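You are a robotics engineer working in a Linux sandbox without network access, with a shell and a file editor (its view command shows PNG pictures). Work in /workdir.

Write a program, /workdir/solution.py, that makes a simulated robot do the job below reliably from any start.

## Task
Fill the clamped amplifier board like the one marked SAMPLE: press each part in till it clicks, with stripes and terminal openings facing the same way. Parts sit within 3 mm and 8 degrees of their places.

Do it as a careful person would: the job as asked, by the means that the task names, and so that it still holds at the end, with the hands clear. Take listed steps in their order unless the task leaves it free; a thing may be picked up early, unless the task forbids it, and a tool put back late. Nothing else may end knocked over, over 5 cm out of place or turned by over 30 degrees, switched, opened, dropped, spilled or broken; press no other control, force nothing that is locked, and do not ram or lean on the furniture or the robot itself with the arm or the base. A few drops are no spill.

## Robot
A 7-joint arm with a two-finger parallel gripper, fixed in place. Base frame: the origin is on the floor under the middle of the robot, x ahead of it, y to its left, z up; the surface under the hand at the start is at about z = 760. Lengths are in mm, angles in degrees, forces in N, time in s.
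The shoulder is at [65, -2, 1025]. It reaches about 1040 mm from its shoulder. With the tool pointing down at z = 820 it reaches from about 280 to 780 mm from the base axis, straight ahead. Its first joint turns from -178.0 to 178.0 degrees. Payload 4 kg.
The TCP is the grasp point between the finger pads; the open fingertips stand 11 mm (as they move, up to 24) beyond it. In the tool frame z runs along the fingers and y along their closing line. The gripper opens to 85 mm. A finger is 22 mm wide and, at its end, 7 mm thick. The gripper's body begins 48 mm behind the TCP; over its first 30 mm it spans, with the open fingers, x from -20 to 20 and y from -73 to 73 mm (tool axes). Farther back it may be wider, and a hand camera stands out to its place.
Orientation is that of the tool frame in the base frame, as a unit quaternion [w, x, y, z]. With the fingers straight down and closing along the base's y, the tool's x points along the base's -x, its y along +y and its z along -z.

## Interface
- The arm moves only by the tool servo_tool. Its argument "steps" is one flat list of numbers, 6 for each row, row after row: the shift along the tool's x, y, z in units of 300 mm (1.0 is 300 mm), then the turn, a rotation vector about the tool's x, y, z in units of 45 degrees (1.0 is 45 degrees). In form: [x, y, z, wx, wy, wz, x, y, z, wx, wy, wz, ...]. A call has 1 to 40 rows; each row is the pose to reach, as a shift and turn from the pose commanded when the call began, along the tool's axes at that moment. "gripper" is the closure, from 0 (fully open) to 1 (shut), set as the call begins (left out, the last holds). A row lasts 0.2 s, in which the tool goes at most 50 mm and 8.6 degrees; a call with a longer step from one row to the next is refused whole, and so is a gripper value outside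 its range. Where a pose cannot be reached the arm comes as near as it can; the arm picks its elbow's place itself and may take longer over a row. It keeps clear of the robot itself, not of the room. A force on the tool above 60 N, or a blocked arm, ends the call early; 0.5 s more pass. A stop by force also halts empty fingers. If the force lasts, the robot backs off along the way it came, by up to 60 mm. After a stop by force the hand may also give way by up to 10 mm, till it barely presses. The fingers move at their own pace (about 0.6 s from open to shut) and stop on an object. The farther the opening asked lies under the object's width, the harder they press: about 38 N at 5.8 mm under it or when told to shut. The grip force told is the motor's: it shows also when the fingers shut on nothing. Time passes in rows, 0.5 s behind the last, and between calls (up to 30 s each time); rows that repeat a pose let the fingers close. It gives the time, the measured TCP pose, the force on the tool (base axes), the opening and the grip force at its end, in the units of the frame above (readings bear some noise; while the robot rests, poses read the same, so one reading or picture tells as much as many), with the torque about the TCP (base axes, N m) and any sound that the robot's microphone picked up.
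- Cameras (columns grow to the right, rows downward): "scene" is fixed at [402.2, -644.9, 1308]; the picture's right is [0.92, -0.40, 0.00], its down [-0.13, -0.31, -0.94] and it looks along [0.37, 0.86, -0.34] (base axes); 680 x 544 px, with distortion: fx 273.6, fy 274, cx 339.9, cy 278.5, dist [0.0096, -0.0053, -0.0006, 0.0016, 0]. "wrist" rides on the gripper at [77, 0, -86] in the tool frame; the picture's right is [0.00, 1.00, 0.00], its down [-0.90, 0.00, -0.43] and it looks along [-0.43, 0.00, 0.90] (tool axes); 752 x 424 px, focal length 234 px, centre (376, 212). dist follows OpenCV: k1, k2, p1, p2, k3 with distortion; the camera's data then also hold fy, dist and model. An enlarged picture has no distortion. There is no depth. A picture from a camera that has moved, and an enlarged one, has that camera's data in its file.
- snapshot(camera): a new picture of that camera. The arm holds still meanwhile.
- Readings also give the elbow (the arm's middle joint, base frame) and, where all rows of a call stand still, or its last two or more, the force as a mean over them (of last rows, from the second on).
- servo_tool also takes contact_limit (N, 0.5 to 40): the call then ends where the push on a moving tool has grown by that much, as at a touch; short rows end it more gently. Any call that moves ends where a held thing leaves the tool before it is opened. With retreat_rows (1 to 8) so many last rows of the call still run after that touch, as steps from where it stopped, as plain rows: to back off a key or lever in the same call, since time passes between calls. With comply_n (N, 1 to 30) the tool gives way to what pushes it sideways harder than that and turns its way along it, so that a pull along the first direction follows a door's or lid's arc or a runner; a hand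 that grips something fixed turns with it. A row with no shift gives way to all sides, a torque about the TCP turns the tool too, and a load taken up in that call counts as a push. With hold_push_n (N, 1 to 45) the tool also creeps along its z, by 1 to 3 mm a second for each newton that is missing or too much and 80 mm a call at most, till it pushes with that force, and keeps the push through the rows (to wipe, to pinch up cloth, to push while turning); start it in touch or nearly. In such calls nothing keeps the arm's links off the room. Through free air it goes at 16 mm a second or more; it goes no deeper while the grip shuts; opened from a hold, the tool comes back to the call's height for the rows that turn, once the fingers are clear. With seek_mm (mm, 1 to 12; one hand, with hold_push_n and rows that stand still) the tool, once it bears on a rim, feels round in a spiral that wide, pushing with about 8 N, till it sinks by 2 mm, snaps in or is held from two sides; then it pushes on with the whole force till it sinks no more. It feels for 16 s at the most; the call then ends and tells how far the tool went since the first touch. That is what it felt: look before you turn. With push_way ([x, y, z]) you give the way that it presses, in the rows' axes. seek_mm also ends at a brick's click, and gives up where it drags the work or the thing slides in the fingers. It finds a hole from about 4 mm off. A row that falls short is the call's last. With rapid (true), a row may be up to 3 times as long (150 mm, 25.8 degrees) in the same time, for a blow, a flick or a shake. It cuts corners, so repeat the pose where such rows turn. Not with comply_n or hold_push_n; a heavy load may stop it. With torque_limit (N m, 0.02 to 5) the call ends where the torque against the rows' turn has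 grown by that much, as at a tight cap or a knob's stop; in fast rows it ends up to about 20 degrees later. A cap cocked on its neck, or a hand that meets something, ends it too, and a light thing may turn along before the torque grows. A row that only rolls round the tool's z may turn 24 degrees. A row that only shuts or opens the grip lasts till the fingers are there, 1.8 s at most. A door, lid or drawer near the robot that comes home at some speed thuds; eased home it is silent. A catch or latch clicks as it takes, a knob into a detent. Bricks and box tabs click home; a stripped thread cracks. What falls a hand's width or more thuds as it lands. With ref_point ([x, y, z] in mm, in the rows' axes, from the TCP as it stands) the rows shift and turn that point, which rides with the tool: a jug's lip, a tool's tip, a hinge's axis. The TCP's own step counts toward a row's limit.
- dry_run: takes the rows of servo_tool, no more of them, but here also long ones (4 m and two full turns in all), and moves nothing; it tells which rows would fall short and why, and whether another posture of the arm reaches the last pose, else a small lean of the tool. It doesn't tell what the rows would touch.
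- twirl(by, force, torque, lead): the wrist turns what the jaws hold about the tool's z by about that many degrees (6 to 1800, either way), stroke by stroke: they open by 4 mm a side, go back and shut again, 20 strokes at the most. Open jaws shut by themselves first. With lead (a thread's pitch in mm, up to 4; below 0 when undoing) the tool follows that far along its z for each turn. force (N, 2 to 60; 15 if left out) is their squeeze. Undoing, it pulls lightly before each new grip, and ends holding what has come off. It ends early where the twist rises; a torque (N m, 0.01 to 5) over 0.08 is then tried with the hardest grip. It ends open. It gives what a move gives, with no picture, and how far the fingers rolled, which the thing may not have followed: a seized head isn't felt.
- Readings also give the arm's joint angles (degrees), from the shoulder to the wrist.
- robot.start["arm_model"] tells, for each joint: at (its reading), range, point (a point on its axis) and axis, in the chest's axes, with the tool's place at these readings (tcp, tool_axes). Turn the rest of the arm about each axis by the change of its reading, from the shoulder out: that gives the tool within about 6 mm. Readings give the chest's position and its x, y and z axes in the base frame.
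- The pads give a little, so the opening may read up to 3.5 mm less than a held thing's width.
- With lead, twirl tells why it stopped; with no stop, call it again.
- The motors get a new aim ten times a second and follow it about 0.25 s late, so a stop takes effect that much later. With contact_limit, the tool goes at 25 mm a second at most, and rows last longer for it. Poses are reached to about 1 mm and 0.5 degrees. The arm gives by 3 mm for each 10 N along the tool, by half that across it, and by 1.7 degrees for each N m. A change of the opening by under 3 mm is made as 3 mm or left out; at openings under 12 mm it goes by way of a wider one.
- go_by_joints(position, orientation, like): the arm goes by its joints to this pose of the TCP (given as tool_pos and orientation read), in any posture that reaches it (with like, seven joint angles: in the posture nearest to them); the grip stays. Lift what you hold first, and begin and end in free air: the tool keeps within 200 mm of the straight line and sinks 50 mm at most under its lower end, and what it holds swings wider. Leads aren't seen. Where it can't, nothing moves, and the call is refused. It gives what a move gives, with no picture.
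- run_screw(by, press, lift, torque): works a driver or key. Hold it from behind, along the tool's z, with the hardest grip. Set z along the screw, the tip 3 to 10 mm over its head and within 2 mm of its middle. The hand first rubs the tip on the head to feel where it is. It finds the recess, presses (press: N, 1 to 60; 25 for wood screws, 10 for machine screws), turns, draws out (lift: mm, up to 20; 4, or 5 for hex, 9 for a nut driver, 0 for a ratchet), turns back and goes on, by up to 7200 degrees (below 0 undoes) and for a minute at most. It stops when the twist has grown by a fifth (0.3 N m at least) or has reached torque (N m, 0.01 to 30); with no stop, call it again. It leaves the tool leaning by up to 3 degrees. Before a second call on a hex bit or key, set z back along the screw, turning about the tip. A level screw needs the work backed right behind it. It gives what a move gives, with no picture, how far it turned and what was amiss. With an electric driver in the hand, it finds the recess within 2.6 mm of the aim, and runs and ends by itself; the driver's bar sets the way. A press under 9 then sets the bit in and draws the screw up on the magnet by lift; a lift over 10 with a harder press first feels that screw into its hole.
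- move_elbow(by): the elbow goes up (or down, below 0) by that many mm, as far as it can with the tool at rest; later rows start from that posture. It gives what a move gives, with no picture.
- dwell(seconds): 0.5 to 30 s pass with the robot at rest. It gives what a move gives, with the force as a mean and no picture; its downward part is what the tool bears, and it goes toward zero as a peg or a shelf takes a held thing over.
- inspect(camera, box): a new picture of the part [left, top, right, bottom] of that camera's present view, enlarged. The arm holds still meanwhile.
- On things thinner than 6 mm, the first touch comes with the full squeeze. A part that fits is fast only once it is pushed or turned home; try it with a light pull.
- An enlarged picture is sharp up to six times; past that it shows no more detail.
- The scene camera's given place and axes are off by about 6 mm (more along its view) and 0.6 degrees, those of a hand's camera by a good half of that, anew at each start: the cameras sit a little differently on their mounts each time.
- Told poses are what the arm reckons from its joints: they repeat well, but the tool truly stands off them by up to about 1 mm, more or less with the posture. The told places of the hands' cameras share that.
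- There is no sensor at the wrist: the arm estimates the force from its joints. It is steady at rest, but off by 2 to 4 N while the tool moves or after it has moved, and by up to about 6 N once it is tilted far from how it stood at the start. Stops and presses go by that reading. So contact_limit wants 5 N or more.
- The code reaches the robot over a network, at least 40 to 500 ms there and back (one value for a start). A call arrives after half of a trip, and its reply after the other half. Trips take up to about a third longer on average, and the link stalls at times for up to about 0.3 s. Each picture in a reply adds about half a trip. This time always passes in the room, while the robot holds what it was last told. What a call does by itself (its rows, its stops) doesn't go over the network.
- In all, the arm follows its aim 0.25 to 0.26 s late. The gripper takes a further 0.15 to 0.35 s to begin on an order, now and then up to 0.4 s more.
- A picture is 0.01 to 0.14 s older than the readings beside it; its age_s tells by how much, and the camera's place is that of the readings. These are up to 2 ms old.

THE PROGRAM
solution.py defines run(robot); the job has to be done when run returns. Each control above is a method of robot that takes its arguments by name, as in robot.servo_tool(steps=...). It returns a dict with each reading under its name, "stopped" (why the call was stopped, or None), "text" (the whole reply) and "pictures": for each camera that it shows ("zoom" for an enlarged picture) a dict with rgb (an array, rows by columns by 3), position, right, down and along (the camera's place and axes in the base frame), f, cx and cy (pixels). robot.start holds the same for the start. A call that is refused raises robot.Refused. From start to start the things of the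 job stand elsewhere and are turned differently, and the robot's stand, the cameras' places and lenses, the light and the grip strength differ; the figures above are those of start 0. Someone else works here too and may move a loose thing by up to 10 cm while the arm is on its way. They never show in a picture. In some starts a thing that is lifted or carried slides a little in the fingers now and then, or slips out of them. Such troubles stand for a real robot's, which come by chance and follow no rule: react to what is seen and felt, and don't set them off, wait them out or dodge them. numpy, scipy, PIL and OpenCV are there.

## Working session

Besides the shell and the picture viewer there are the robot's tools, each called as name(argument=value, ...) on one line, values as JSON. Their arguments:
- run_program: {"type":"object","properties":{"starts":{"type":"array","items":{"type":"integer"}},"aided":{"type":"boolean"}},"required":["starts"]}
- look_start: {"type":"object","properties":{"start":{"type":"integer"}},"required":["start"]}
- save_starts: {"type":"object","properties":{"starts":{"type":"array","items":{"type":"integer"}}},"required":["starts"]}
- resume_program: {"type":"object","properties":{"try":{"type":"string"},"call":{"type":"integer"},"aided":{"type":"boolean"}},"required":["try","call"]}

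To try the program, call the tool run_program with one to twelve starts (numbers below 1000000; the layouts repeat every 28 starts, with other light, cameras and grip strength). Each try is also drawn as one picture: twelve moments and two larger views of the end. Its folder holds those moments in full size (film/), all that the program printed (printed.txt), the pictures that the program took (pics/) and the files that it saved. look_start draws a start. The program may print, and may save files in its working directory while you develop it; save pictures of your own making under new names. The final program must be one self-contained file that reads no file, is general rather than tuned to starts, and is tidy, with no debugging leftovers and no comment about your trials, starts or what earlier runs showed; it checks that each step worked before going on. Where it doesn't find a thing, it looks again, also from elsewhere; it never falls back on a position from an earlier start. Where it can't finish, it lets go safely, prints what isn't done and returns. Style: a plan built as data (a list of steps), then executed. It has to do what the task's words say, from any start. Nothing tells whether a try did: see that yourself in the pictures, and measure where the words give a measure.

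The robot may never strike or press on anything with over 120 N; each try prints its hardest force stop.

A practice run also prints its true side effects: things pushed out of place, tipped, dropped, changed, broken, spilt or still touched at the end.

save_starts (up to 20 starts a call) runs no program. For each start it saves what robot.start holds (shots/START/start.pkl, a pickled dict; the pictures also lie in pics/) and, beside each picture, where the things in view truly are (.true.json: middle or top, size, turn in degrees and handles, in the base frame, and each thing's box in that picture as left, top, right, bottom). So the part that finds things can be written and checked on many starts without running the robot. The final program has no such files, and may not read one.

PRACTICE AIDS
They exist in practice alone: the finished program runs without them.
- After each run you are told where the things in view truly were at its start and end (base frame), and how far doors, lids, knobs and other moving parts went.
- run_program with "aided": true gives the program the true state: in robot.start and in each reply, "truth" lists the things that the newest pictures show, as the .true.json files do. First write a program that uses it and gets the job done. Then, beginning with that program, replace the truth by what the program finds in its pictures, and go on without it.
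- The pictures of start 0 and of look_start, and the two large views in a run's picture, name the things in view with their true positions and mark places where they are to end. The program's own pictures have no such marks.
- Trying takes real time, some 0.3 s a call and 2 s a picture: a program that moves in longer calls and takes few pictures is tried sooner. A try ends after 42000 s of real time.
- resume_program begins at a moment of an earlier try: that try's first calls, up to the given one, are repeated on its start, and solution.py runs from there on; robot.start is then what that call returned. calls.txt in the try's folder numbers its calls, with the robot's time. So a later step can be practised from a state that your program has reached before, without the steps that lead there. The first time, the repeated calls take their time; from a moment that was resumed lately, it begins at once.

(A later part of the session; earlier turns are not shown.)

```bash
cd /workdir && cat src/p5b_setup.py src/p6_eyes.py
```

```text
# ---------------------------------------------------------------- finding the furniture

TABLE_GUESS = 760.0


def outline(width, depth):
    shape = Shape(4.0)
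    shape.mark(rectangle(width, depth), Z)
    return shape.finish()


def white_balance(view):
    """Gains that make the bright, pale table neutral."""
    colours = blur(view.raw.astype(np.float32), 2).reshape(-1, 3)
    pale = colours[(colours.min(1) > 0.8 * colours.max(1)) & (colours.max(1) < 245)]
    table = np.median(pale[pale[:, 1] >= np.percentile(pale[:, 1], 70)], 0)
    return table[1] / table


def slabs(view, colour, z, size):
    """Poses of the level slabs of about that size whose colour shows in the picture, x along their length."""
    grid = Pose([-1100, -1100, z]) @ (2.0 * np.indices((1100, 1100)).T @ np.eye(2, 3))
    ahead = (grid - view.pose.p) @ view.pose.R[:, 2] > 10
    mask = colour(sample(blur(view.rgb, 0.7), view.project(grid))) & ahead
    mask = morph(morph(mask, cv2.MORPH_CLOSE, 6), cv2.MORPH_OPEN, 3)
    found = []
    for contour in cv2.findContours(mask.astype(np.uint8), cv2.RETR_EXTERNAL, cv2.CHAIN_APPROX_NONE)[0]:
        middle, sides, turn = cv2.minAreaRect(contour)
        if np.abs(2 * np.sort(sides)[::-1] / size - 1).max() < 0.2 and cv2.contourArea(contour) > 0.5 * np.prod(sides):
            found.append(Pose([*(2 * np.array(middle) - 1100), z], about(Z, turn + 90 * (sides[0] < sides[1]))))
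    return found


def facing_along(pose, way):
    """The slab's pose, turned half round if its x points against that way."""
    return pose if pose.R[:, 0] @ way > 0 else pose @ Pose(R=about(Z, 180))


def match_holes(view, board):
    """Pixels of the board's holes in a picture, and the holes' numbers."""
    scale, red = view.scale(board.p), view.rgb[..., 0]
    around = cv2.morphologyEx(red, cv2.MORPH_CLOSE, np.ones((int(5 * scale) | 1,) * 2))
    _, _, stats, centres = cv2.connectedComponentsWithStats((red < 0.5 * around).astype(np.uint8))
    area = stats[:, 4] / scale ** 2
    pixels = centres[(area > 3) & (area < 30) & (stats[:, 4] > 0.4 * stats[:, 2] * stats[:, 3])
                     & view.inside(centres, 4 * scale)] + 0.5
    spots = board.inv() @ view.ground(pixels, board.p[2])
    pairs = np.zeros(0, int)
    for turn, stretch in product(np.arange(-5, 6), (0.97, 1, 1.03)):
        shifts = (HOLES - stretch * (spots @ about(Z, turn))[:, None]).reshape(-1, 3)
        near = np.flatnonzero(np.abs(shifts).max(1) < 20)
        if len(near):
            group = max(cKDTree(shifts[near]).query_ball_point(shifts[near], 1.5), key=len)
            pairs = max(pairs, near[group], key=len)
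    spot, hole = np.divmod(pairs, len(HOLES))
    return pixels[spot], hole


def calibrate(views, board):
    """How the camera really sits on its mount, and the board's pose, from pictures of the board's holes."""
    matches = [(view, *match_holes(view, board)) for view in views]
    matches = [match for match in matches if len(match[2]) >= 12]
    if len(matches) < 5:
        raise Trouble("the board's holes are not to be seen")

    def poses(x):
        return Pose().nudged(x[:6]), board.nudged(np.r_[x[6:9], 0, 0, x[9]])

    def misfit(x):
        correction, placed = poses(x)
        terms = [x[:6] / [4, 4, 4, 0.5, 0.5, 0.5]]
        for (view, pixels, holes), slip in zip(matches, x[10:].reshape(-1, 6)):
            seen = view.project(placed @ HOLES[holes], view.tool.nudged(slip) @ MOUNT @ correction)
            terms += [(seen - pixels).ravel() / view.scale(placed.p) / 0.15, slip / [0.3, 0.3, 0.3, 0.05, 0.05, 0.05]]
        return np.concatenate(terms)
    return poses(least_squares(misfit, np.zeros(10 + 6 * len(matches)), loss="soft_l1").x)


def table_edge(board, views):
    """Where the table ends in front, as y in the board's frame."""
    ys = np.arange(-115, -260, -1.0)
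    points = board @ np.stack(np.broadcast_arrays(np.arange(150, 400, 5.0), ys[:, None], -BOARD_LEVEL), -1)
    light = np.max([sample(view.rgb[..., 1], view.project(points)) * view.shows(points) for view in views], 0)
    light = np.median(light, axis=1)
    return ys[np.argmax(np.r_[light[:-1] < 0.6 * np.percentile(light[:25], 70), True])]


def find_slots(view, foam):
    """The open slots in the foam, as their middles and lengths."""
    step = 0.25
    xs, ys = (np.arange(6 - size / 2, size / 2 - 6, step) for size in FOAM_SIZE)
    points = foam @ np.stack(np.broadcast_arrays(xs, ys[:, None], 0), -1)
    top = sample(view.rgb, view.project(points))
    red, clear = top[..., 0], view.shows(points, 4)
    around = cv2.morphologyEx(red, cv2.MORPH_CLOSE, np.ones((29, 1)))
    _, _, stats, centres = cv2.connectedComponentsWithStats(((red < 0.68 * around) & clear).astype(np.uint8))
    slots = []
    for (left, upper, length, width, area), centre in zip(stats[1:], centres[1:]):
        window = np.s_[max(upper - 10, 0):upper + width + 10, max(left - 10, 0):left + length + 10]
        rim = np.ones(red[window].shape, bool)
        rim[5:-5, 5:-5] = False
        if 7 < length * step < 32 and 2 < area / length * step < 4.2 and width * step < 5 \
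                and (pink(top[window]) & clear[window])[rim].mean() > 0.93:
            slots.append((foam @ [xs[0] + centre[0] * step, ys[0] + centre[1] * step, 0], length * step))
    return slots


def foam_came_along(before, after, point):
    """Whether the foam's slots and mottling round a point kept their place in the picture while the hand rose."""
    points = point + (0.7 * np.indices((140, 140)).reshape(2, -1).T - 49) @ np.eye(2, 3)
    then, now = before.project(points), after.project(points)

    def detail(view, uv):
        green = np.log(view.rgb[..., 1] + 12)
        foam = morph(pink(blur(view.rgb, 2)), cv2.MORPH_CLOSE, 2.5 * view.zoom) & ~view.backdrop("hand")
        foam = morph(foam, cv2.MORPH_ERODE, 8).astype(np.float32)
        wide = blur(green * foam, 2 * view.zoom) / (blur(foam, 2 * view.zoom) + 1e-3)
        return sample((blur(green, 0.5 * view.zoom) - wide).clip(-0.1, 0.1) * foam, uv)
    first = unit(detail(before, then))
    return first @ unit(detail(after, then)) > max(first @ unit(detail(after, now)), 0.2)


def locate_sample(views, rough):
    """The sample's pose, from where its relays and film capacitors show and then from its outline."""
    marks = [(place.at.p + kind.height * Z, kind.paint)
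             for place in PLACES for kind in place.kinds if kind in (RELAY, FILM)]
    turns = np.add.outer((0, 180), np.arange(-6, 7, 2)).ravel()
    shifts = (np.indices((41, 41)).reshape(2, -1).T * 2.0 - 40) @ np.eye(2, 3)
    votes = 0
    for view, (mark, paint) in product(views, marks):
        points = rough @ (shifts[:, None] + about(Z, turns) @ mark)
        votes = votes + sample(view.patches(paint, 4), view.project(points))
    shift, turn = np.unravel_index(votes.argmax(), votes.shape)
    pose = rough @ Pose(shifts[shift], about(Z, turns[turn]))
    return refine(outline(*BOARD_SIZE), pose, views, (5, 5, 0.01, 0.01, 0.01, 3), reaches=(5, 3, 1.5, 1))[0]


def read_board(views, frame):
    """For each place of a board: how well the best kind of part matches there, that kind, and its seat."""
    result = []
    for place in PLACES:
        options = []
        for kind, turn in product(place.kinds, (0, 180) if place.kinds[0].keyed else (0,)):
            seat = place.at @ Pose(R=about(Z, turn))
            pose = refine(kind.fine, frame @ seat, views, (1.5, 1.5, 1, 0.01, 0.01, 0.01))[0]
            evidence, match = judge(kind, [pose], views)
            options.append((evidence[0], match[0], kind, seat))
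        result.append(max(options, key=lambda option: option[0])[1:])
    return result


def clutter_relief(bench, views, parts):
    """All space behind and beside the foam that the pictures do not show to be empty.

    The things that lie about near the work are low; the tall ones stand farther back.
    """
    step, ceiling = 3, 150
    xs, ys, zs = np.arange(-330, 700, step), np.arange(bench.edge + 8, 400, step), np.arange(2, ceiling, 5.0)
    grid = bench.base @ np.stack(np.broadcast_arrays(xs, ys[:, None], 0.0), -1)
    beyond = bench.foam.inv() @ grid - [*np.divide(FOAM_SIZE, 2), 0]
    doubtful = (beyond[..., :2].max(-1) > 6) & ((ys[:, None] > 80) | (xs > 150))
    columns = np.nonzero(doubtful)
    voxels = grid[columns][:, None] + zs[:, None] * Z
    needed = np.tile(np.where(zs < 40, 2, 1), (len(voxels), 1))
    for view in views:
        left = np.nonzero(needed > 0)
        uv = view.project(voxels[left])
        u, v = np.clip(uv, 0, view.size - 1).astype(int).T
        needed[left] -= view.inside(uv) & (view.bare & ~view.backdrop("hand"))[v, u]
    for part in parts:
        near = np.linalg.norm(voxels[:, 0] - part.centre, axis=1) < 60
        needed[near] *= part.box.distance(voxels[near] * [1, 1, 0] + part.centre * Z) > 5
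    heights = np.zeros(doubtful.shape, np.float32)
    heights[columns] = (np.cumprod(needed > 0, axis=1) * (zs + 4)).max(1)
    heights = cv2.morphologyEx(heights, cv2.MORPH_OPEN, np.ones((2, 2)))
    heights[heights > ceiling - 5] = 260
    heights = np.minimum(heights, np.interp(ys[:, None] + 110 * (np.abs(xs - 385) > 255), (200, 290, 320), (60, 100, 260)))
    relief = Relief(bench.board, bench.table)
    relief.add_points(grid.reshape(-1, 3) + heights.reshape(-1, 1) * Z)
    relief.heights = cv2.morphologyEx(relief.heights, cv2.MORPH_CLOSE, np.ones((step, step)))
    return relief


# ---------------------------------------------------------------- looking

TRAVEL = 105.0


class Hand:
    """The arm with its camera, moving over the bench; `load` outlines what it holds, in the tool frame."""

    def __init__(self, robot):
        self.robot, self.arm = robot, Arm(robot)
        self.correction, self.balance = Pose(), 1.0
        self.bench = self.obstacles = self.load = None
        self.table = TABLE_GUESS

    def picture(self, target, half):
        """A picture from where the camera is, enlarged to `half` mm round the target."""
        local = (self.arm.pose @ MOUNT @ self.correction).inv() @ target
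        size = np.array([WIDTH, HEIGHT])
        reach = np.round(size / 2 * np.clip(half * FOCAL / max(local[2], 1) / (HEIGHT / 2), 1 / 6, 1))
        middle = np.round(np.clip(local[:2] / max(local[2], 1) * FOCAL + size / 2, reach, size - reach))
        box = np.r_[middle - reach, middle + reach].astype(int).tolist()
        view = View(self.robot.inspect(camera="wrist", box=box)["pictures"]["zoom"], self.correction, self.balance)
        self.arm.adjust(view.tool)
        furniture = self.bench.blocks + self.bench.pots if self.bench else []
        return view.furnish(furniture + hand_boxes(view.tool, self.arm.opening), target)

    def least_height(self, tool):
        """How low the tool may pass there. A load is carried low, so that it cannot fall far."""
        if self.load is None:
            points, gap, floor = np.vstack(undersides(tool.R, 85)) + tool.p, 15, self.table + 60
        else:
            points = np.vstack([np.vstack(undersides(tool.R, self.arm.opening)) + tool.p, tool @ self.load])
            gap, floor = 7, self.table + 22
        tops = floor if self.obstacles is None else np.maximum(self.obstacles.at(points), floor)
        return tool.p[2] + (tops + gap - points[:, 2]).max()

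    def route(self, goal):
        """Rows that go up, over all that is on the way, and down to the goal."""
        step = 38.0 if self.load is None else 22.0
        rows = [self.arm.aim] + self.arm.way(goal, step)
        least = ndimage.maximum_filter1d([self.least_height(row) for row in rows], 3)
        heights, order = np.maximum(least, [row.p[2] for row in rows]), np.arange(len(rows))
        heights = (heights - 0.8 * step * np.abs(order - order[:, None])).max(1)
        rows = [row.at_height(height) for row, height in zip(rows, heights)]
        return blend(self.arm.aim, rows[0], step=step) + rows + blend(rows[-1], goal, step=step)

    def travel(self, goal, **options):
        self.arm.move(goal, self.route, **options)

    def viewpoint(self, target, eye):
        """A tool pose that shows the target from about there, with little turning."""
        outward = unit(eye * [1, 1, 0])
        present = swing_twist(self.arm.aim.R)[1]
        for retreat in range(0, 200, 20):
            spot = eye + retreat * (0.5 * Z - outward)
            options = []
            for turn, lean, nod in product(range(-180, 180, 30), (0, 15, 30), (0, 15, -15)):
                R = about(np.cross(outward, Z), lean) @ tool_axes(present + turn, nod)
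                tool = Pose(spot - R @ MOUNT.p, R)
                x, y, z = (tool @ MOUNT).inv() @ target
                if z > 0 and abs(x) < 1.05 * z and -0.68 * z < y < 0.02 * z:
                    options.append((abs(turn) + 2 * lean + 2 * abs(nod), tool))
            for _, tool in sorted(options, key=lambda option: option[0])[:25]:
                if tool.p[2] > max(self.table + 80, self.least_height(tool) - 3) and self.arm.kinematics.margin(tool) > 8:
                    return tool
        raise Trouble("a place is out of the camera's reach")

    def look(self, target, eye, half):
        self.travel(self.viewpoint(target, eye), gripper=float(self.load is not None))
        return self.picture(target, half)

    def get_clear(self):
        """Rises from wherever the hand is, as far as the arm will go, and unwinds the arm if it is twisted."""
        arm = self.arm
        arm.rise(np.clip(self.table + TRAVEL - arm.aim.p[2], 15, 120))
        if abs(arm.joints[2]) > 55 or abs(arm.joints[6]) > 165 or arm.joints[5] > 112 or arm.joints[3] < 12:
            home = unit(arm.aim.p * [1, 1, 0]) * 500 + (self.table + 280) * Z
            arm.run(blend(arm.aim, Pose(home, tool_axes(swing_twist(arm.aim.R)[1]))))
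            arm.unwind(home)

    def aim_camera(self, eye, turn, lean, roll=0.0):
        """Takes the camera to a point, turned by `turn` from the side away from the robot."""
        R = tool_axes(heading(eye) + 180 + turn, lean) @ about(X, roll)
        goal = Pose(eye - R @ MOUNT.p, R)
        if self.arm.kinematics.margin(goal) < 4:
            return False
        self.arm.move(goal, gripper=0.0)
        return True

    def overview(self):
        """Rough poses of the foam, the board beside it and the sample, from high above."""
        for turn, reach in product((0, -30, 30, -70, 70, -110, 110), (540, 440)):
            azimuth = heading(self.robot.start["tool_pos"]) + turn
            if not self.aim_camera(about(Z, azimuth) @ [reach, 0, self.table + 440], 0, 35):
                continue
            picture = self.robot.snapshot(camera="wrist")["pictures"]["wrist"]
            self.balance = white_balance(View(picture))
            view = View(picture, balance=self.balance)
            foams = slabs(view, pink, self.table + FOAM_LEVEL, FOAM_SIZE)
            boards = slabs(view, crimson, self.table + BOARD_LEVEL, BOARD_SIZE)
            if foams and len(boards) > 1:
                board, model = sorted(boards, key=lambda pose: np.linalg.norm(pose.p - foams[0].p))[:2]
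                return [facing_along(pose, foams[0].p - board.p) for pose in (foams[0], board, model)]
        raise Trouble("the foam and the two boards are not to be seen")

    def learn_bench(self):
        """Measures the camera's mount and the furniture; returns the sample's rough pose."""
        foam, board, model = self.overview()
        views = []
        for turn, lean, roll in ((90, 0, 0), (70, 25, -20), (0, 0, 0), (0, 40, 0), (-20, 20, 25), (-90, 0, 0),
                                 (-90, 45, 0), (-110, -15, 0), (-160, 0, 0)):
            R = tool_axes(heading(board.p) + 180 + turn, lean) @ about(X, roll)
            if self.aim_camera(board.p - 215 * R @ about(Y, -8) @ Z, turn, lean, roll):
                views.append(self.picture(board.p, 105))
        self.correction, board = calibrate(views, board)
        self.table = board.p[2] - BOARD_LEVEL
        self.bench = Bench(board, foam, -300)
        views = [self.look(foam @ [0, y, 0], foam @ [x, y, 240], 125) for x, y in ((-40, -90), (40, -20))]
        self.bench = Bench(board, self.fit_foam(views, (12, 6, 3, 1.5, 1)), table_edge(board, views))
        self.obstacles = Relief(board, self.table + 60)
        return model.at_height(board.p[2])

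    def fit_foam(self, views, reaches):
        return refine(outline(*FOAM_SIZE), self.bench.foam, views, (20, 20, 0.01, 0.01, 0.01, 5), reaches=reaches)[0]

    def look_over(self, board):
        """Pictures of a board with parts on it, from above and from both sides."""
        eyes = ((-45, [-45, 10, 220]), (45, [45, 10, 220]), (45, [70, -125, 180]), (-45, [-30, -125, 180]))
        return [self.look(board @ [x, 0, 10], board @ eye, 75) for x, eye in eyes]

    def survey(self, wide):
        """Pictures of all the table round the foam; a wide survey takes in more, and from other places."""
        foam, views = self.bench.foam, []
        xs, ys = ((-340, -225, -110, 0, 115, 230), (-150, -50, 50, 150)) if wide else ((-270, -160, -50, 65, 180), (-120, 0, 120))
        for row, y in enumerate(ys):
            for x in xs[::1 - 2 * (row % 2)]:
                views.append(self.look(foam @ [0.9 * x, 0.8 * y + 10, -10], foam @ [x, y, 225], 130))
        return views
```

```bash
cd /workdir && cat src/p7_plan.py
```

```text
# ---------------------------------------------------------------- planning moves

CLEARANCES = [(4.0, 6), (3.0, 3), (2.0, 2), (1.5, 1), (1.5, 0)]  # play of each jaw, berth round other things
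SKIM, HEADROOM = 0.8, 5.0  # least gap under the fingers, and under the rest of the hand
TURNING = (45, 50, 55, 60, 64)


class Move:
    """One way to shift a part: 'insert', 'stand' or 'lay' it, so that its direction `up` points up.

    The fingers lean by one of `leans` when they take it and may reach `overhang` mm below its new underside.
    `targets` asks a planner for the poses in which it may end; grips of less merit than `least` are not used.
    A part that has to be levered out has a `seam`, along which the jaws best close.
    """

    def __init__(self, name, up, leans, overhang, targets, least=-np.inf, seam=None):
        self.name, self.up, self.leans, self.overhang = name, up, leans, overhang
        self.targets, self.least, self.seam = targets, least, seam


class Grip:
    """A way to take a part: the tool's pose, the opening before, the width held, and how good that is."""

    def __init__(self, tool, opening, width, merit):
        self.tool, self.opening, self.width, self.merit = tool, opening, width, merit
        side = tool.R[:, 1]
        self.up = unit(Z - side * side[2])


def release_gap(kind, target, tool, width):
    """How far above its target a part has to be let go for the fingers to stay off the ground."""
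    lowest = tool.p[2] + undersides(tool.R, width)[0][:, 2].min()
    return max((target @ kind.body)[:, 2].min() + SKIM - lowest, 0)


def closing_ways(part, move):
    """Nearly level directions for the jaws, each with a penalty."""
    R, level = part.pose.R, circle(1, 24)[:12]
    if not part.kind.round:
        own = list(R.T)
    elif abs(R[2, 2]) < 0.9:
        own = [R[:, 2], unit(np.cross(R[:, 2], Z))]
    else:
        own = list(level @ R.T)
    if move.seam is not None:
        return [(way, 0.6 * (1 - abs(way @ move.seam))) for way in own if abs(way[2]) < 0.35]
    ways = [(way, 0.25 * abs(way @ R[:, 2]) + 0.4 * abs(way @ R[:, 0]) * (move.name == "insert" and part.kind.pin > 0))
            for way in own if abs(way[2]) < 0.35 and abs(way @ R @ move.up) < 0.1]
    if move.name == "lay" and (R @ move.up)[2] > 0.7:
        askew = [(way, np.degrees(np.arccos(min(np.abs(np.dot(own, way)).max(), 1)))) for way in level]
        ways += [(way, 0.3 + 0.005 * off) for way, off in askew if off > 6]
    return ways


def grips(part, move, relief, play, handicap):
    """The best grip for each direction of the jaws and each lean."""
    points, up = part.pose @ part.kind.points, part.pose.R @ move.up
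    underside, found = (part.pose @ part.kind.body @ up).min(), []
    slides, lifts = np.arange(-22, 22.1, 2 if move.name == "lay" else 0.5), np.array([0, 1, 2, 3, 4, 6, 9, 13, 18])
    for way, penalty in closing_ways(part, move):
        along = points @ way
        width = np.ptp(along)
        opening = max(width + 2 * play, 12.5)
        middle = part.centre + way * (along.min() + width / 2 - part.centre @ way)
        faces = [face[::len(face) // 90 + 1]
                 for face in (points[along < along.min() + 0.2], points[along > along.max() - 0.2])]
        for side, lean in product((way, -way), move.leans):
            down = unit(side * side[2] - Z)
            R = np.column_stack([np.cross(side, down), side, down]) @ about(Y, lean)
            if R[:, 2] @ up > -0.42:
                continue
            tip = tip_reach(width)
            spots = middle - tip * R[:, 2] + slides[:, None] * unit(np.cross(side, Z))
            fingers, palm = (np.vstack(pair) for pair in zip(undersides(R, opening), undersides(R, width)))
            rise = np.max([(relief.at(spots[:, None] + hand) + gap - spots[:, 2:] - hand[:, 2]).max(1)
                           for hand, gap in ((fingers, SKIM), (palm, HEADROOM))], 0)
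            spots = (spots[:, None] + np.add.outer(rise, lifts)[..., None] * -down).reshape(-1, 3)
            bites = [np.minimum(tip - (face @ R[:, 2] - spots @ R[:, 2:]), FINGER - np.abs(face @ R[:, 0] - spots @ R[:, :1]))
                     for face in faces]
            share = np.min([ramp(bite, 0, 3).mean(1) * (bite.max(1) > 1.8) for bite in bites], 0)
            overhang = underside - spots @ up - min((rows[:, :3] @ (up @ R)).min() for rows in hand_surfaces(round(width)))
            intrusion = tip + spots @ R[:, 2] - (points @ R[:, 2]).min()
            merit = np.sqrt(share) - 0.04 * np.maximum(overhang + SKIM, 0) - 0.003 * np.abs(slides).repeat(len(lifts))
            merit[(share < 0.08) | (overhang > move.overhang) | (intrusion > PAD + 1)] = -np.inf
            best = merit.argmax()
            if merit[best] > -np.inf:
                slant = abs(lean) + angle(R[:, 2], -up)
                found.append(Grip(Pose(spots[best], R), opening, width, merit[best] - penalty - handicap - 0.003 * slant))
    return found


class Planner:
    """Chooses how a part is taken and where it is put next."""

    def __init__(self, kinematics, bench, relief, slots=(), shunned=()):
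        self.kinematics, self.bench, self.slots, self.shunned = kinematics, bench, slots, shunned
        self.reliefs = {berth: relief.grown(berth) for _, berth in CLEARANCES}
        self.verdicts = {}

    def reachable(self, tool):
        return self.kinematics.margin(tool, tool.at_height(max(self.bench.table + TRAVEL, tool.p[2] + 30))) > 4

    @cached_property
    def free_spots(self):
        """Points on the foam with room round them, clear of the slots and near its middle."""
        spots = self.bench.foam @ (np.stack(np.meshgrid(np.arange(-72, 73, 12), np.arange(-48, 49, 4)), -1).reshape(-1, 2)
                                   @ np.eye(2, 3))
        room = sum(self.reliefs[6].at(spots[:, None] + circle(radius, 24)).max(1) < spots[:, 2] + 1
                   for radius in range(0, 50, 10))
        gap = np.min([np.linalg.norm(spots - middle, axis=1) for middle, _ in self.slots] + [np.full(len(spots), 22)], 0)
        return spots[np.argsort(0.04 * np.linalg.norm(spots - self.bench.foam.p, axis=1) - 10 * room - gap)]

    def standing(self, kind):
        """Poses in which the part can stand on the foam, with its pins in a slot."""
        foam = self.bench.foam
        if not kind.pin:
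            return [Pose(spot, about(Z, yaw)) for spot in self.free_spots[:60:20] for yaw in range(0, 360, 30)]
        spare = [(length - kind.spacing - kind.pin_width, middle) for middle, length in self.slots]
        spare.sort(key=lambda slot: 0.03 * np.linalg.norm(slot[1] - foam.p) - min(slot[0], 4))
        return [Pose(middle, foam.R @ about(Z, turn)) for play, middle in spare if play > 1 for turn in (0, 180)]

    def lying(self, part, up):
        """Poses in which the part lies on the foam with that direction up and its pins away from the robot."""
        kind, R = part.kind, rot(shortest_turn(up, Z))
        for spot, turn in product(self.free_spots[:60:20], (25, -25, 50, -50, 0, 80, -80, 110, -110, 150, -150)):
            turned = about(Z, heading(spot) + turn - heading(-R[:, 2])) @ R
            yield Pose(self.bench.drop(kind, turned[None], spot[None])[0], turned)

    def moves(self, part, seat=None):
        """What can be done with the part as it is, best first."""
        kind, bench = part.kind, self.bench
        up = bench.settled(kind, part.pose).R[2]
        stand = partial(Planner.standing, kind=kind)
        if part.upright:
            seam, overhang = (bench.foam.R[:, 1], -0.5) if bench.may_hold(part) else (None, -3)
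            if kind is CHOKE and part.origin != "stand":
                return [Move("stand", Z, (0,), overhang, stand, seam=seam)]
            turns = (0,) if kind.keyed else range(0, 360, 180 if kind.pin else 30)
            seats = [bench.board @ seat @ Pose(R=about(Z, turn)) for turn in turns]
            return [Move("insert", Z, (0,) if kind.pin else (0, 15, -15), overhang, lambda _: seats, 0.3, seam),
                    Move("stand", Z, (0, 15, -15, 30, 45), overhang if kind.pin else -0.5, stand, seam=seam)]
        fetch = Move("lay", up, (0, 15, -15, 30, -30, 45, 60), -0.3, partial(Planner.lying, part=part, up=up))
        if up[2] < -0.9:
            return [Move("lay", side, (-45, -35, -28, 45, 55), 0.5, partial(Planner.lying, part=part, up=side), -0.1)
                    for side in (circle(1, 8) if kind.round else (Y, -Y))] + [fetch]
        turn = Move("stand", Z, TURNING, 1.7 if kind.pin else 0.3, stand, -0.3 if part.origin else 0.2)
        return [turn, fetch] if (part.pose.R @ up)[2] > 0.99 else [fetch]

    def has_room(self, tool, opening, berth):
        fingers, palm = (points + tool.p for points in undersides(tool.R, opening))
        relief = self.reliefs[berth]
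        return (fingers[:, 2] - relief.at(fingers)).min() > 0 and (palm[:, 2] - relief.at(palm)).min() > HEADROOM - 1

    def fits(self, kind, move, width, hold, target):
        """Whether the hand and the part have room at the target, and the arm gets there."""
        tool, body, on_board = target @ hold.inv(), target @ kind.body, move.name == "insert"
        gap = release_gap(kind, target, tool, width)
        return (gap <= max(move.overhang + 1.5, 0.6) and self.has_room(tool.shifted(gap * Z), width + 8, 2 if on_board else 3)
                and (body[:, 2] - self.reliefs[0 if on_board else 3].at(body)).min() > -1 and self.reachable(tool))

    def levers(self, part, tool, width, least):
        """Ways of tilting the hand over a finger's outer edge, so that it holds the foam down as the pins come out."""
        level, ways = self.bench.foam.p[2], []
        for side in unit(np.outer((1, -1), tool.R[:, 1] * [1, 1, 0])):
            pivot, way = np.r_[(part.centre + side * (width / 2 + 3))[:2], level], []
            for tilt in range(2, 46, 2):
                tilted = Pose(pivot, about(np.cross(Z, side), tilt)) @ Pose(-pivot) @ tool
                tilted = tilted.at_height(level + 0.1 - undersides(tilted.R, width)[0][:, 2].min())
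                if not self.has_room(tilted, width, 1) or self.kinematics.margin(tilted, tilted.shifted(10 * Z)) < 4:
                    break
                way.append(tilted.shifted(-min(0.4 * tilt, 4) * Z))
            ways.append((len(way) + 0.02 * (self.bench.foam.p - pivot) @ side, way))
        return [way for _, way in sorted(ways, key=lambda pair: -pair[0]) if 2 * len(way) >= least]

    def leads_on(self, kind, pose):
        """Whether a part that is laid down like that can be stood up from there."""
        key = pose.p.tobytes() + pose.R.tobytes()
        if key not in self.verdicts:
            laid = Part(kind, pose, origin="lay")
            self.verdicts[key] = abs(pose.R[2, 2]) > 0.5 or self.attempt(laid, self.moves(laid)[0], CLEARANCES[:1])
        return self.verdicts[key]

    def target(self, kind, move, width, hold):
        """Where a part that is held like that can go."""
        for target in move.targets(self):
            if self.fits(kind, move, width, hold, target) and (move.name != "lay" or self.leads_on(kind, target)):
                return target
        return None

    def attempt(self, part, move, clearances):
        found = [grip for rank, (play, berth) in enumerate(clearances)
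                 for grip in grips(part, move, self.reliefs[berth], play, 0.1 * rank) if grip.merit > move.least]
        found = [grip for grip in sorted(found, key=lambda grip: -grip.merit)
                 if not any(angle_between(grip.tool, tool) < 12 and np.linalg.norm(grip.tool.p - tool.p) < 12
                            for tool in self.shunned)]
        for tilt, grip in product((0,) if move.seam is None else (42, 32), found[:60]):
            if self.reachable(grip.tool) and (not tilt or self.levers(part, grip.tool, grip.width, tilt)):
                target = self.target(part.kind, move, grip.width, grip.tool.inv() @ part.pose)
                if target:
                    return move, grip, target
        return None

    def plan(self, part, seat):
        """The next move for the part, with its grip and its target."""
        if not part.upright and not self.standing(part.kind):
            raise Trouble(f"there is no slot for the {part.kind.name}")
        for move in self.moves(part, seat):
            found = self.attempt(part, move, CLEARANCES)
            if found:
                return found
        raise Trouble(f"there is no room to take the {part.kind.name}")

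    def parking(self, part, width, hold):
        """The move and the target for getting rid of a held part."""
        stand = Move("stand", Z, (), 1.0, partial(Planner.standing, kind=part.kind))
        target = part.upright and part.kind.pin and self.target(part.kind, stand, width, hold)
        return (stand, target) if target else (Move("lay", Z, (), 0, None), part.pose)

    def pressing(self, part):
        """A pose of the shut fingers on top of a part."""
        top = part.pose @ ((part.kind.height + tip_reach(0)) * Z)
        for yaw in (0, 180, 90, -90, 45, -45, 135, -135):
            tool = Pose(top, tool_axes(heading(part.pose.R[:, 0]) + yaw))
            if self.has_room(tool.shifted(-3 * Z), 0, 2) and self.reachable(tool):
                return tool
        raise Trouble(f"there is no room to press the {part.kind.name}")
```

```bash
cd /workdir && cat src/p8_job.py
```

```text
# ---------------------------------------------------------------- carrying out a move

HOVER = 20.0
PUSH = 45.0
SHAFT = 10.0


def frame_size(kind):
    """How many mm round a part a close picture takes in."""
    return 0.6 * kind.size.max() + 14


def viewing_side(part, turn):
    """From where, relative to a part, the camera best sees its pins or its front."""
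    kind, erect = part.kind, abs(part.pose.R[2, 2]) > 0.7
    front = heading(part.pose.R @ ((X if kind.round else -Y) if erect else -Z))
    return about(Z, front + turn) @ [115 if kind.round and kind.pin and not erect else 80, 0, 165]


def shows_pins(part, views):
    """Whether the underside of a lying part is turned toward one of the cameras."""
    underside = -part.pose.R[:, 2]
    return abs(underside[2]) > 0.7 or any(unit(view.pose.p - part.centre) @ underside > 0.1 for view in views)


class Transfer:
    """One planned move of one part, from reaching for it to letting go."""

    def __init__(self, job, part, seat):
        self.job, self.hand, self.arm, self.part, self.kind = job, job.hand, job.arm, part, part.kind
        self.planner = job.planner(part)
        self.move, self.grip, self.target = self.planner.plan(part, seat)
        self.hold = None
        self.steps = [self.reach, self.take, *[self.loosen] * job.bench.may_hold(part), self.bring,
                      getattr(self, self.move.name), self.release]

    @property
    def tool(self):
        """The tool's pose that puts the part on its target."""
        return self.target @ self.hold.inv()

    def shun(self, reason):
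        self.job.shunned.append(self.grip.tool)
        return Trouble(f"the {self.kind.name} {reason}")

    def reach(self):
        """Goes over the part and makes sure that it still lies there."""
        part, kind = self.part, self.kind
        self.arm.raise_elbow()
        self.hand.travel(self.grip.tool.shifted(30 * self.grip.up), gripper=closure(self.grip.opening))
        view = self.hand.picture(part.centre, frame_size(kind))
        spin = 0.01 if kind.round and abs(part.pose.R[2, 2]) > 0.9 else 3
        pose = refine(kind.fine, part.pose, [view], (1.5, 1.5, 0.05, 0.01, 0.01, spin), pivot=kind.middle)[0]
        shift = pose @ kind.middle - part.centre
        if judge(kind, [pose], [view])[1][0] < 0.2 or np.linalg.norm(shift) > 2.5:
            raise self.shun("is no longer where it was")
        self.grip.tool = self.grip.tool.shifted(shift)
        self.part = self.job.replace(part, Part(kind, part.pose.shifted(shift), origin=part.origin))

    def take(self):
        if self.arm.lower(self.grip.tool, limit=7, up=self.grip.up) > 2 and self.arm.touched:
            raise self.shun("has something in the fingers' way")
        self.arm.run([self.arm.aim], gripper=1.0)
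        if not min(self.kind.size) - 3.5 < self.arm.opening < self.grip.width + 2.5:
            raise self.shun("is not between the fingers")
        hold = self.arm.pose.inv() @ self.part.pose
        R = self.kind.squared(hold.R, Y)
        self.hold = Pose(hold @ self.kind.middle * [1, 0, 1] - R @ self.kind.middle, R)
        self.grip.width = self.arm.opening
        self.hand.load, self.hand.obstacles = self.hold @ self.kind.cloud, self.planner.reliefs[6]

    def loosen(self):
        """Draws the pins out of the foam, which is light and would come along with a part that is wedged in it."""
        start, foot = self.arm.aim, np.r_[self.part.centre[:2], self.hand.bench.foam.p[2]]
        levers = self.planner.levers(self.part, start, self.grip.width, 24)
        for way in levers if self.part.upright else [[], *levers]:
            self.arm.run(way)
            before, top = self.hand.picture(foot, 40), self.arm.aim
            self.arm.rise(8)
            if not foam_came_along(before, self.hand.picture(foot + 7 * Z, 40), foot):
                break
            self.arm.run([top.shifted(height * Z) for height in (6, 4, 2)] + way[::-2] + [start])
        else:
            self.hold = self.hand.load = None
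            raise self.shun("is stuck in the foam")
        self.arm.move(start.shifted(18 * Z))
        if self.move.name != "insert":
            self.job.see_foam()
            self.planner = self.job.planner(self.part)
            self.choose_target()

    def choose_target(self):
        self.target = self.planner.target(self.kind, self.move, self.grip.width, self.hold)
        if not self.target:
            raise Trouble(f"the {self.kind.name} sits badly in the fingers")

    def check_hold(self):
        """Sees how the part sits in the fingers; returns whether that is much as it was thought to."""
        if abs(self.arm.opening - self.grip.width) > 3.5:
            raise Trouble(f"the {self.kind.name} has slipped in the fingers")
        if self.move.name == "lay":
            return True
        view = self.hand.picture(self.arm.pose @ self.hold @ self.kind.middle, frame_size(self.kind))
        before, self.hold = self.hold, fit_in_hand(self.kind, self.hold, view)
        return angle_between(before, self.hold) < 6 and np.linalg.norm(before.p - self.hold.p) < 4

    def bring(self):
        """Carries the part over its target, choosing that anew if the part sits otherwise than planned."""
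        self.arm.rise(10)
        for _ in range(3):
            self.hand.travel(self.tool.shifted(HOVER * Z))
            if self.check_hold():
                return
            if not self.planner.fits(self.kind, self.move, self.grip.width, self.hold, self.target):
                self.choose_target()
        raise Trouble(f"the {self.kind.name} does not sit still in the fingers")

    def lay(self):
        self.arm.lower(self.tool, past=4, limit=5)

    def trials(self):
        """Poses round the target, likeliest first, in which the pins may find the slot."""
        doubt = 1e3 if self.kind is CHOKE and self.part.upright else 12 if self.kind.round else 1
        turns = range(-84, 85, 12) if doubt > 99 else range(-36, 37, 12)
        options = sorted(product((0, 1.5, -1.5), (0, 0.9, -0.9, 1.8, -1.8, 2.7, -2.7), turns),
                         key=lambda option: np.linalg.norm(np.divide(option, (0.8, 1.0, doubt))))
        return [self.target @ Pose([along, across, 0], about(Z, turn))
                for along, across, turn in options[:45 if doubt > 99 else 24 if self.kind.round else 14]]

    def stand(self):
        """Lets the pins into the slot, trying beside it if they land on its rim."""
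        if not self.kind.pin:
            return self.lay()
        gap = release_gap(self.kind, self.target, self.tool, self.grip.width)
        for target in self.trials():
            goal = target @ self.hold.inv()
            if self.planner.has_room(goal.shifted((gap + 1) * Z), self.grip.width, 1) and self.planner.reachable(goal):
                self.arm.move(goal.shifted(8.5 * Z))
                left = self.arm.lower(goal, past=1 - gap, limit=5)
                if left < 3.2:
                    return
                if left > PIN + 1.5:
                    break
                self.arm.rise(4)
        raise Trouble(f"the pins of the {self.kind.name} do not find the slot")

    def insert(self):
        """Feels for the holes and presses the part in."""
        clicks, entry = self.arm.clicks, self.kind.pin or SHAFT
        for turn in (0, 8, -8, 16, -16) if self.kind.round else (0, 0):
            goal = self.target @ Pose(R=about(Z, turn)) @ self.hold.inv()
            self.arm.move(goal.shifted((entry + 3) * Z))
            self.arm.lower(goal, past=3)
            if self.arm.clicks == clicks:
                self.arm.seek(PUSH)
            if self.arm.clicks > clicks:
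                return
            self.check_hold()
            if ((self.arm.pose @ self.hold).p - self.target.p)[2] < 0.55 * entry:
                return
            self.arm.rise(12)
        raise Trouble(f"the {self.kind.name} does not find its holes")

    def release(self):
        self.arm.open_to(max(self.arm.opening + 8, 12.5))
        self.hold = self.hand.load = None
        self.arm.rise(np.clip(self.hand.table + TRAVEL - self.arm.aim.p[2], 25, 120))

    def give_up(self):
        """Lets go. A part that is still held is first put back, or stood in a slot if it was taken upright."""
        if self.hold and self.arm.opening > 1.5:
            self.move, self.target = self.planner.parking(self.part, self.grip.width, self.hold)
            self.arm.rise(10)
            self.hand.travel(self.tool.shifted(HOVER * Z))
            try:
                getattr(self, self.move.name)()
            except Trouble:
                self.lay()
            self.part = self.job.replace(self.part, Part(self.kind, self.target))
        self.release()


# ---------------------------------------------------------------- the job


class Job:
    """What is known of the bench and the parts, and the steps that fill the board."""

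    def __init__(self, robot):
        self.hand = Hand(robot)
        self.arm = self.hand.arm
        self.seats, self.fitted, self.parts, self.slots, self.shunned, self.setbacks = {}, {}, [], [], [], []
        self.model = self.clutter = self.transfer = None
        self.silent = set()

    @property
    def bench(self):
        return self.hand.bench

    @property
    def known(self):
        return [*self.parts, *self.fitted.values()]

    def relief(self, without=None):
        relief = Relief(self.bench.board, np.maximum(self.bench.relief.heights, self.clutter.heights))
        relief.add_block(Box(self.model, [-120, -95, 0], [120, 75, 36]))
        for block in self.bench.pots:
            relief.add_block(block)
        for part in self.known:
            if part is not without:
                relief.add_part(part)
        return relief

    def planner(self, part):
        return Planner(self.arm.kinematics, self.bench, self.relief(part), self.slots, self.shunned)

    def replace(self, old, new):
        self.parts = [part for part in [*self.parts, new] if part and part is not old]
        self.hand.obstacles = self.relief().grown(7)
        return new

    def measure_bench(self):
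        self.model = self.hand.learn_bench()

    def read_sample(self):
        views = self.hand.look_over(self.model)
        self.model = locate_sample(views, self.model)
        readings = read_board(views, self.model)
        if np.median([match for match, _, _ in readings]) < 0.35:
            raise Trouble("the sample cannot be made out")
        self.seats = {place: (kind, seat) for place, (_, kind, seat) in zip(PLACES, readings)}

    def missing(self):
        """The kinds of the parts that are neither fitted nor known to lie anywhere."""
        kinds = [kind for place, (kind, _) in self.seats.items() if place not in self.fitted]
        for part in self.parts:
            kinds.remove(part.kind)
        return kinds

    def still_there(self, part, views):
        kind, near = part.kind, nearest(views, part.centre)
        pose = refine(kind.fine, part.pose, near, (1, 1, 0.5, 0.01, 0.01, 2), pivot=kind.middle)[0]
        return len(near) < 2 or judge(kind, [pose], near)[1][0] > LIKELY

    def search(self, wide):
        """Surveys the table, forgets the parts that have gone and finds those that are still wanted."""
        views = self.hand.survey(wide)
        self.parts = [part for part in self.parts if self.still_there(part, views)]
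        corners = ((-160, self.bench.edge), (620, 250)) if wide else ((-50, self.bench.edge), (540, 190))
        leads = self.bench.find(self.missing(), views, *corners, self.known)
        self.clutter = clutter_relief(self.bench, views, [*self.parts, *(lead for lead in leads if lead.score > SURE)])
        self.replace(None, None)
        for lead in leads:
            if lead.kind in self.missing() and not any(map(lead.overlaps, self.known)):
                with suppress(Trouble):
                    part = lead if lead.score > SURE else self.study(lead)
                    if part and part.score > 0.52 and not any(map(part.overlaps, self.known)):
                        self.parts.append(part)
        self.clutter = clutter_relief(self.bench, views, self.parts)
        self.replace(None, None)
        for view in sorted(views, key=lambda view: -np.linalg.norm(view.pose.p - self.bench.foam.p)):
            self.note_slots(view)

    def find_parts(self):
        self.search(wide=False)
        if self.missing():
            self.search(wide=True)

    def study(self, part):
        """The part as close pictures show it, or None if it is not there."""
        kind, bench = part.kind, self.bench
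        views, best = [], part
        for turn in (40, -40, 180, 90):
            if len(views) < 2 or not shows_pins(best, views):
                eye = viewing_side(best, turn if len(views) < 2 else 0)
            else:
                eye = viewing_side(part, turn)
            views.append(self.hand.look(part.centre, part.centre + eye, frame_size(kind)))
            if len(views) > 1:
                options = [bench.polish(kind, [part.pose], views)]
                if not part.origin or options[0].score < SURE:
                    options.append(bench.climb(kind, *bench.guesses(kind, part.centre, views)[1:], views))
                best = max(options, key=lambda option: option.score)
                if shows_pins(best, views) and (best.score > SURE or len(views) > 2):
                    break
        if best.score < 0.42:
            return None
        align(views, best)
        best = bench.polish(kind, [best.pose], views)
        if kind is CHOKE and part.origin == "stand" and best.upright:
            return Part(kind, Pose(best.pose.p, part.pose.R), best.score, part.origin)
        return Part(kind, best.pose, best.score, part.origin if best.upright == part.upright else None)

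    def see_foam(self):
        """Where the foam now lies, with the parts on it, and its open slots."""
        before = self.bench
        view = self.hand.look(before.foam.p, before.foam @ [0, 0, 215], 110)
        self.hand.bench = Bench(before.board, self.hand.fit_foam([view], (12, 5, 2.5, 1.5, 1)), before.edge)
        shift = self.bench.foam @ before.foam.inv()
        self.slots = [(shift @ middle, length) for middle, length in self.slots]
        self.note_slots(view)
        for part in self.parts:
            if before.on_foam(part.centre):
                part.put(shift @ part.pose)

    def note_slots(self, view):
        fresh = find_slots(view, self.bench.foam)
        self.slots = fresh + [(middle, length) for middle, length in self.slots
                              if not view.shows(middle + circle(length / 2 + 5, 8), 4).all()
                              and all(np.linalg.norm(middle - other) > 12 for other, _ in fresh)]

    def awkwardness(self, part):
        """Parts on the board and the foam come first, as they are in the way; then those with room round them.

        Wedged parts come last, since freeing them may tip the foam and let its neighbours slip under it.
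        """
        setbacks = sum(np.linalg.norm(part.centre - spot) < 12 for spot in self.setbacks)
        if self.bench.may_hold(part):
            return setbacks + 5
        if part.origin or self.bench.on_board(part.centre):
            return setbacks - 3
        if self.bench.on_foam(part.centre):
            return setbacks - 2 + (not part.upright)
        around = part.centre + np.vstack([circle(part.kind.width / 2 + gap, 24) for gap in (6, 12, 20)])
        return setbacks + (self.relief(part).at(around) > self.bench.table + 2).mean() + (part.kind in FUSES)

    def order(self):
        """The places that are still empty, in the order in which their parts are best taken."""
        empty, places = [place for place in self.seats if place not in self.fitted], []
        for part in sorted(self.parts, key=self.awkwardness):
            places.append(next(place for place in empty if self.seats[place][0] is part.kind and place not in places))
        return places + [place for place in empty if place not in places]

    def locate(self, kind):
        """The handiest part of that kind, freshly seen; if it has gone, the table is searched again."""
        for search in (False, True):
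            if search:
                self.find_parts()
            part = min((part for part in self.parts if part.kind is kind), key=self.awkwardness, default=None)
            if part and part.origin != "stand":
                self.see_foam()
            if part and self.replace(part, seen := self.study(part)):
                return seen
        raise Trouble(f"no {kind.name} is to be found")

    def fill(self, place):
        """Brings a part to its place, by way of the foam if it first has to be turned upright."""
        kind, seat = self.seats[place]
        for _ in range(7):
            part = self.locate(kind)
            self.setbacks.append(part.centre)
            self.transfer = transfer = Transfer(self, part, seat)
            clicks = self.arm.clicks
            for step in transfer.steps:
                step()
            self.transfer = None
            self.setbacks.pop()
            moved = Part(kind, transfer.target, origin=transfer.move.name)
            if transfer.move.name == "insert":
                self.fitted[place] = moved
                self.replace(transfer.part, None)
                if self.arm.clicks == clicks:
                    self.silent.add(place)
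                    self.press(place)
                return
            self.replace(transfer.part, moved)
        raise Trouble(f"the {kind.name} does not come upright")

    def press(self, place):
        """Pushes a part home from above with the shut fingers."""
        part, clicks = self.fitted[place], self.arm.clicks
        tool = self.planner(part).pressing(part)
        self.hand.travel(tool.shifted(HOVER * Z), gripper=1.0)
        self.arm.lower(tool, past=4)
        if self.arm.clicks == clicks and self.arm.touched:
            self.arm.push(PUSH)
        if self.arm.clicks > clicks:
            self.silent.discard(place)
        self.arm.rise(60)

    def check_board(self):
        """Compares the board with the sample; places that differ count as empty again."""
        readings = read_board(self.hand.look_over(self.bench.board), self.bench.board)
        for place, (match, kind, seat) in zip(PLACES, readings):
            wanted_kind, wanted_seat = self.seats[place]
            if place in self.fitted and (match < 0.3 or kind is not wanted_kind or angle_between(seat, wanted_seat) > 90):
                del self.fitted[place]

    def recover(self):
        """Frees the hand after a step has gone wrong, and finds out what has become of the part in work."""
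        transfer, self.transfer = self.transfer, None
        setbacks = (Trouble, self.hand.robot.Refused)
        for _ in range(2):
            with suppress(*setbacks):
                if transfer:
                    transfer.give_up()
            with suppress(*setbacks):
                self.hand.get_clear()
            if self.hand.load is None:
                break
        self.hand.load = None
        with suppress(*setbacks):
            if transfer and not self.replace(transfer.part, self.study(transfer.part)):
                self.find_parts()


def execute(job, plan):
    """Works through a list of (name, action) steps, giving each a second try; returns whether all were done."""
    done = True
    for name, action in plan:
        for _ in range(2):
            try:
                action()
                break
            except (Trouble, job.hand.robot.Refused) as trouble:
                print(f"{name}: {trouble}")
                job.recover()
        else:
            done = False
    return done


def run(robot):
    job = Job(robot)
    preparation = [("measure the bench", job.measure_bench), ("read the sample", job.read_sample),
                   ("find the parts", job.find_parts)]
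    if all(execute(job, [step]) for step in preparation):
        for _ in range(3):
            plan = [(f"fit {place.name}", partial(job.fill, place)) for place in job.order()]
            if plan:
                execute(job, plan + [("check the board", job.check_board)])
    job.recover()
    undone = [place.name for place in PLACES if place not in job.fitted or place in job.silent]
    print("not done: " + ", ".join(undone) if undone else "all parts have clicked in")
```

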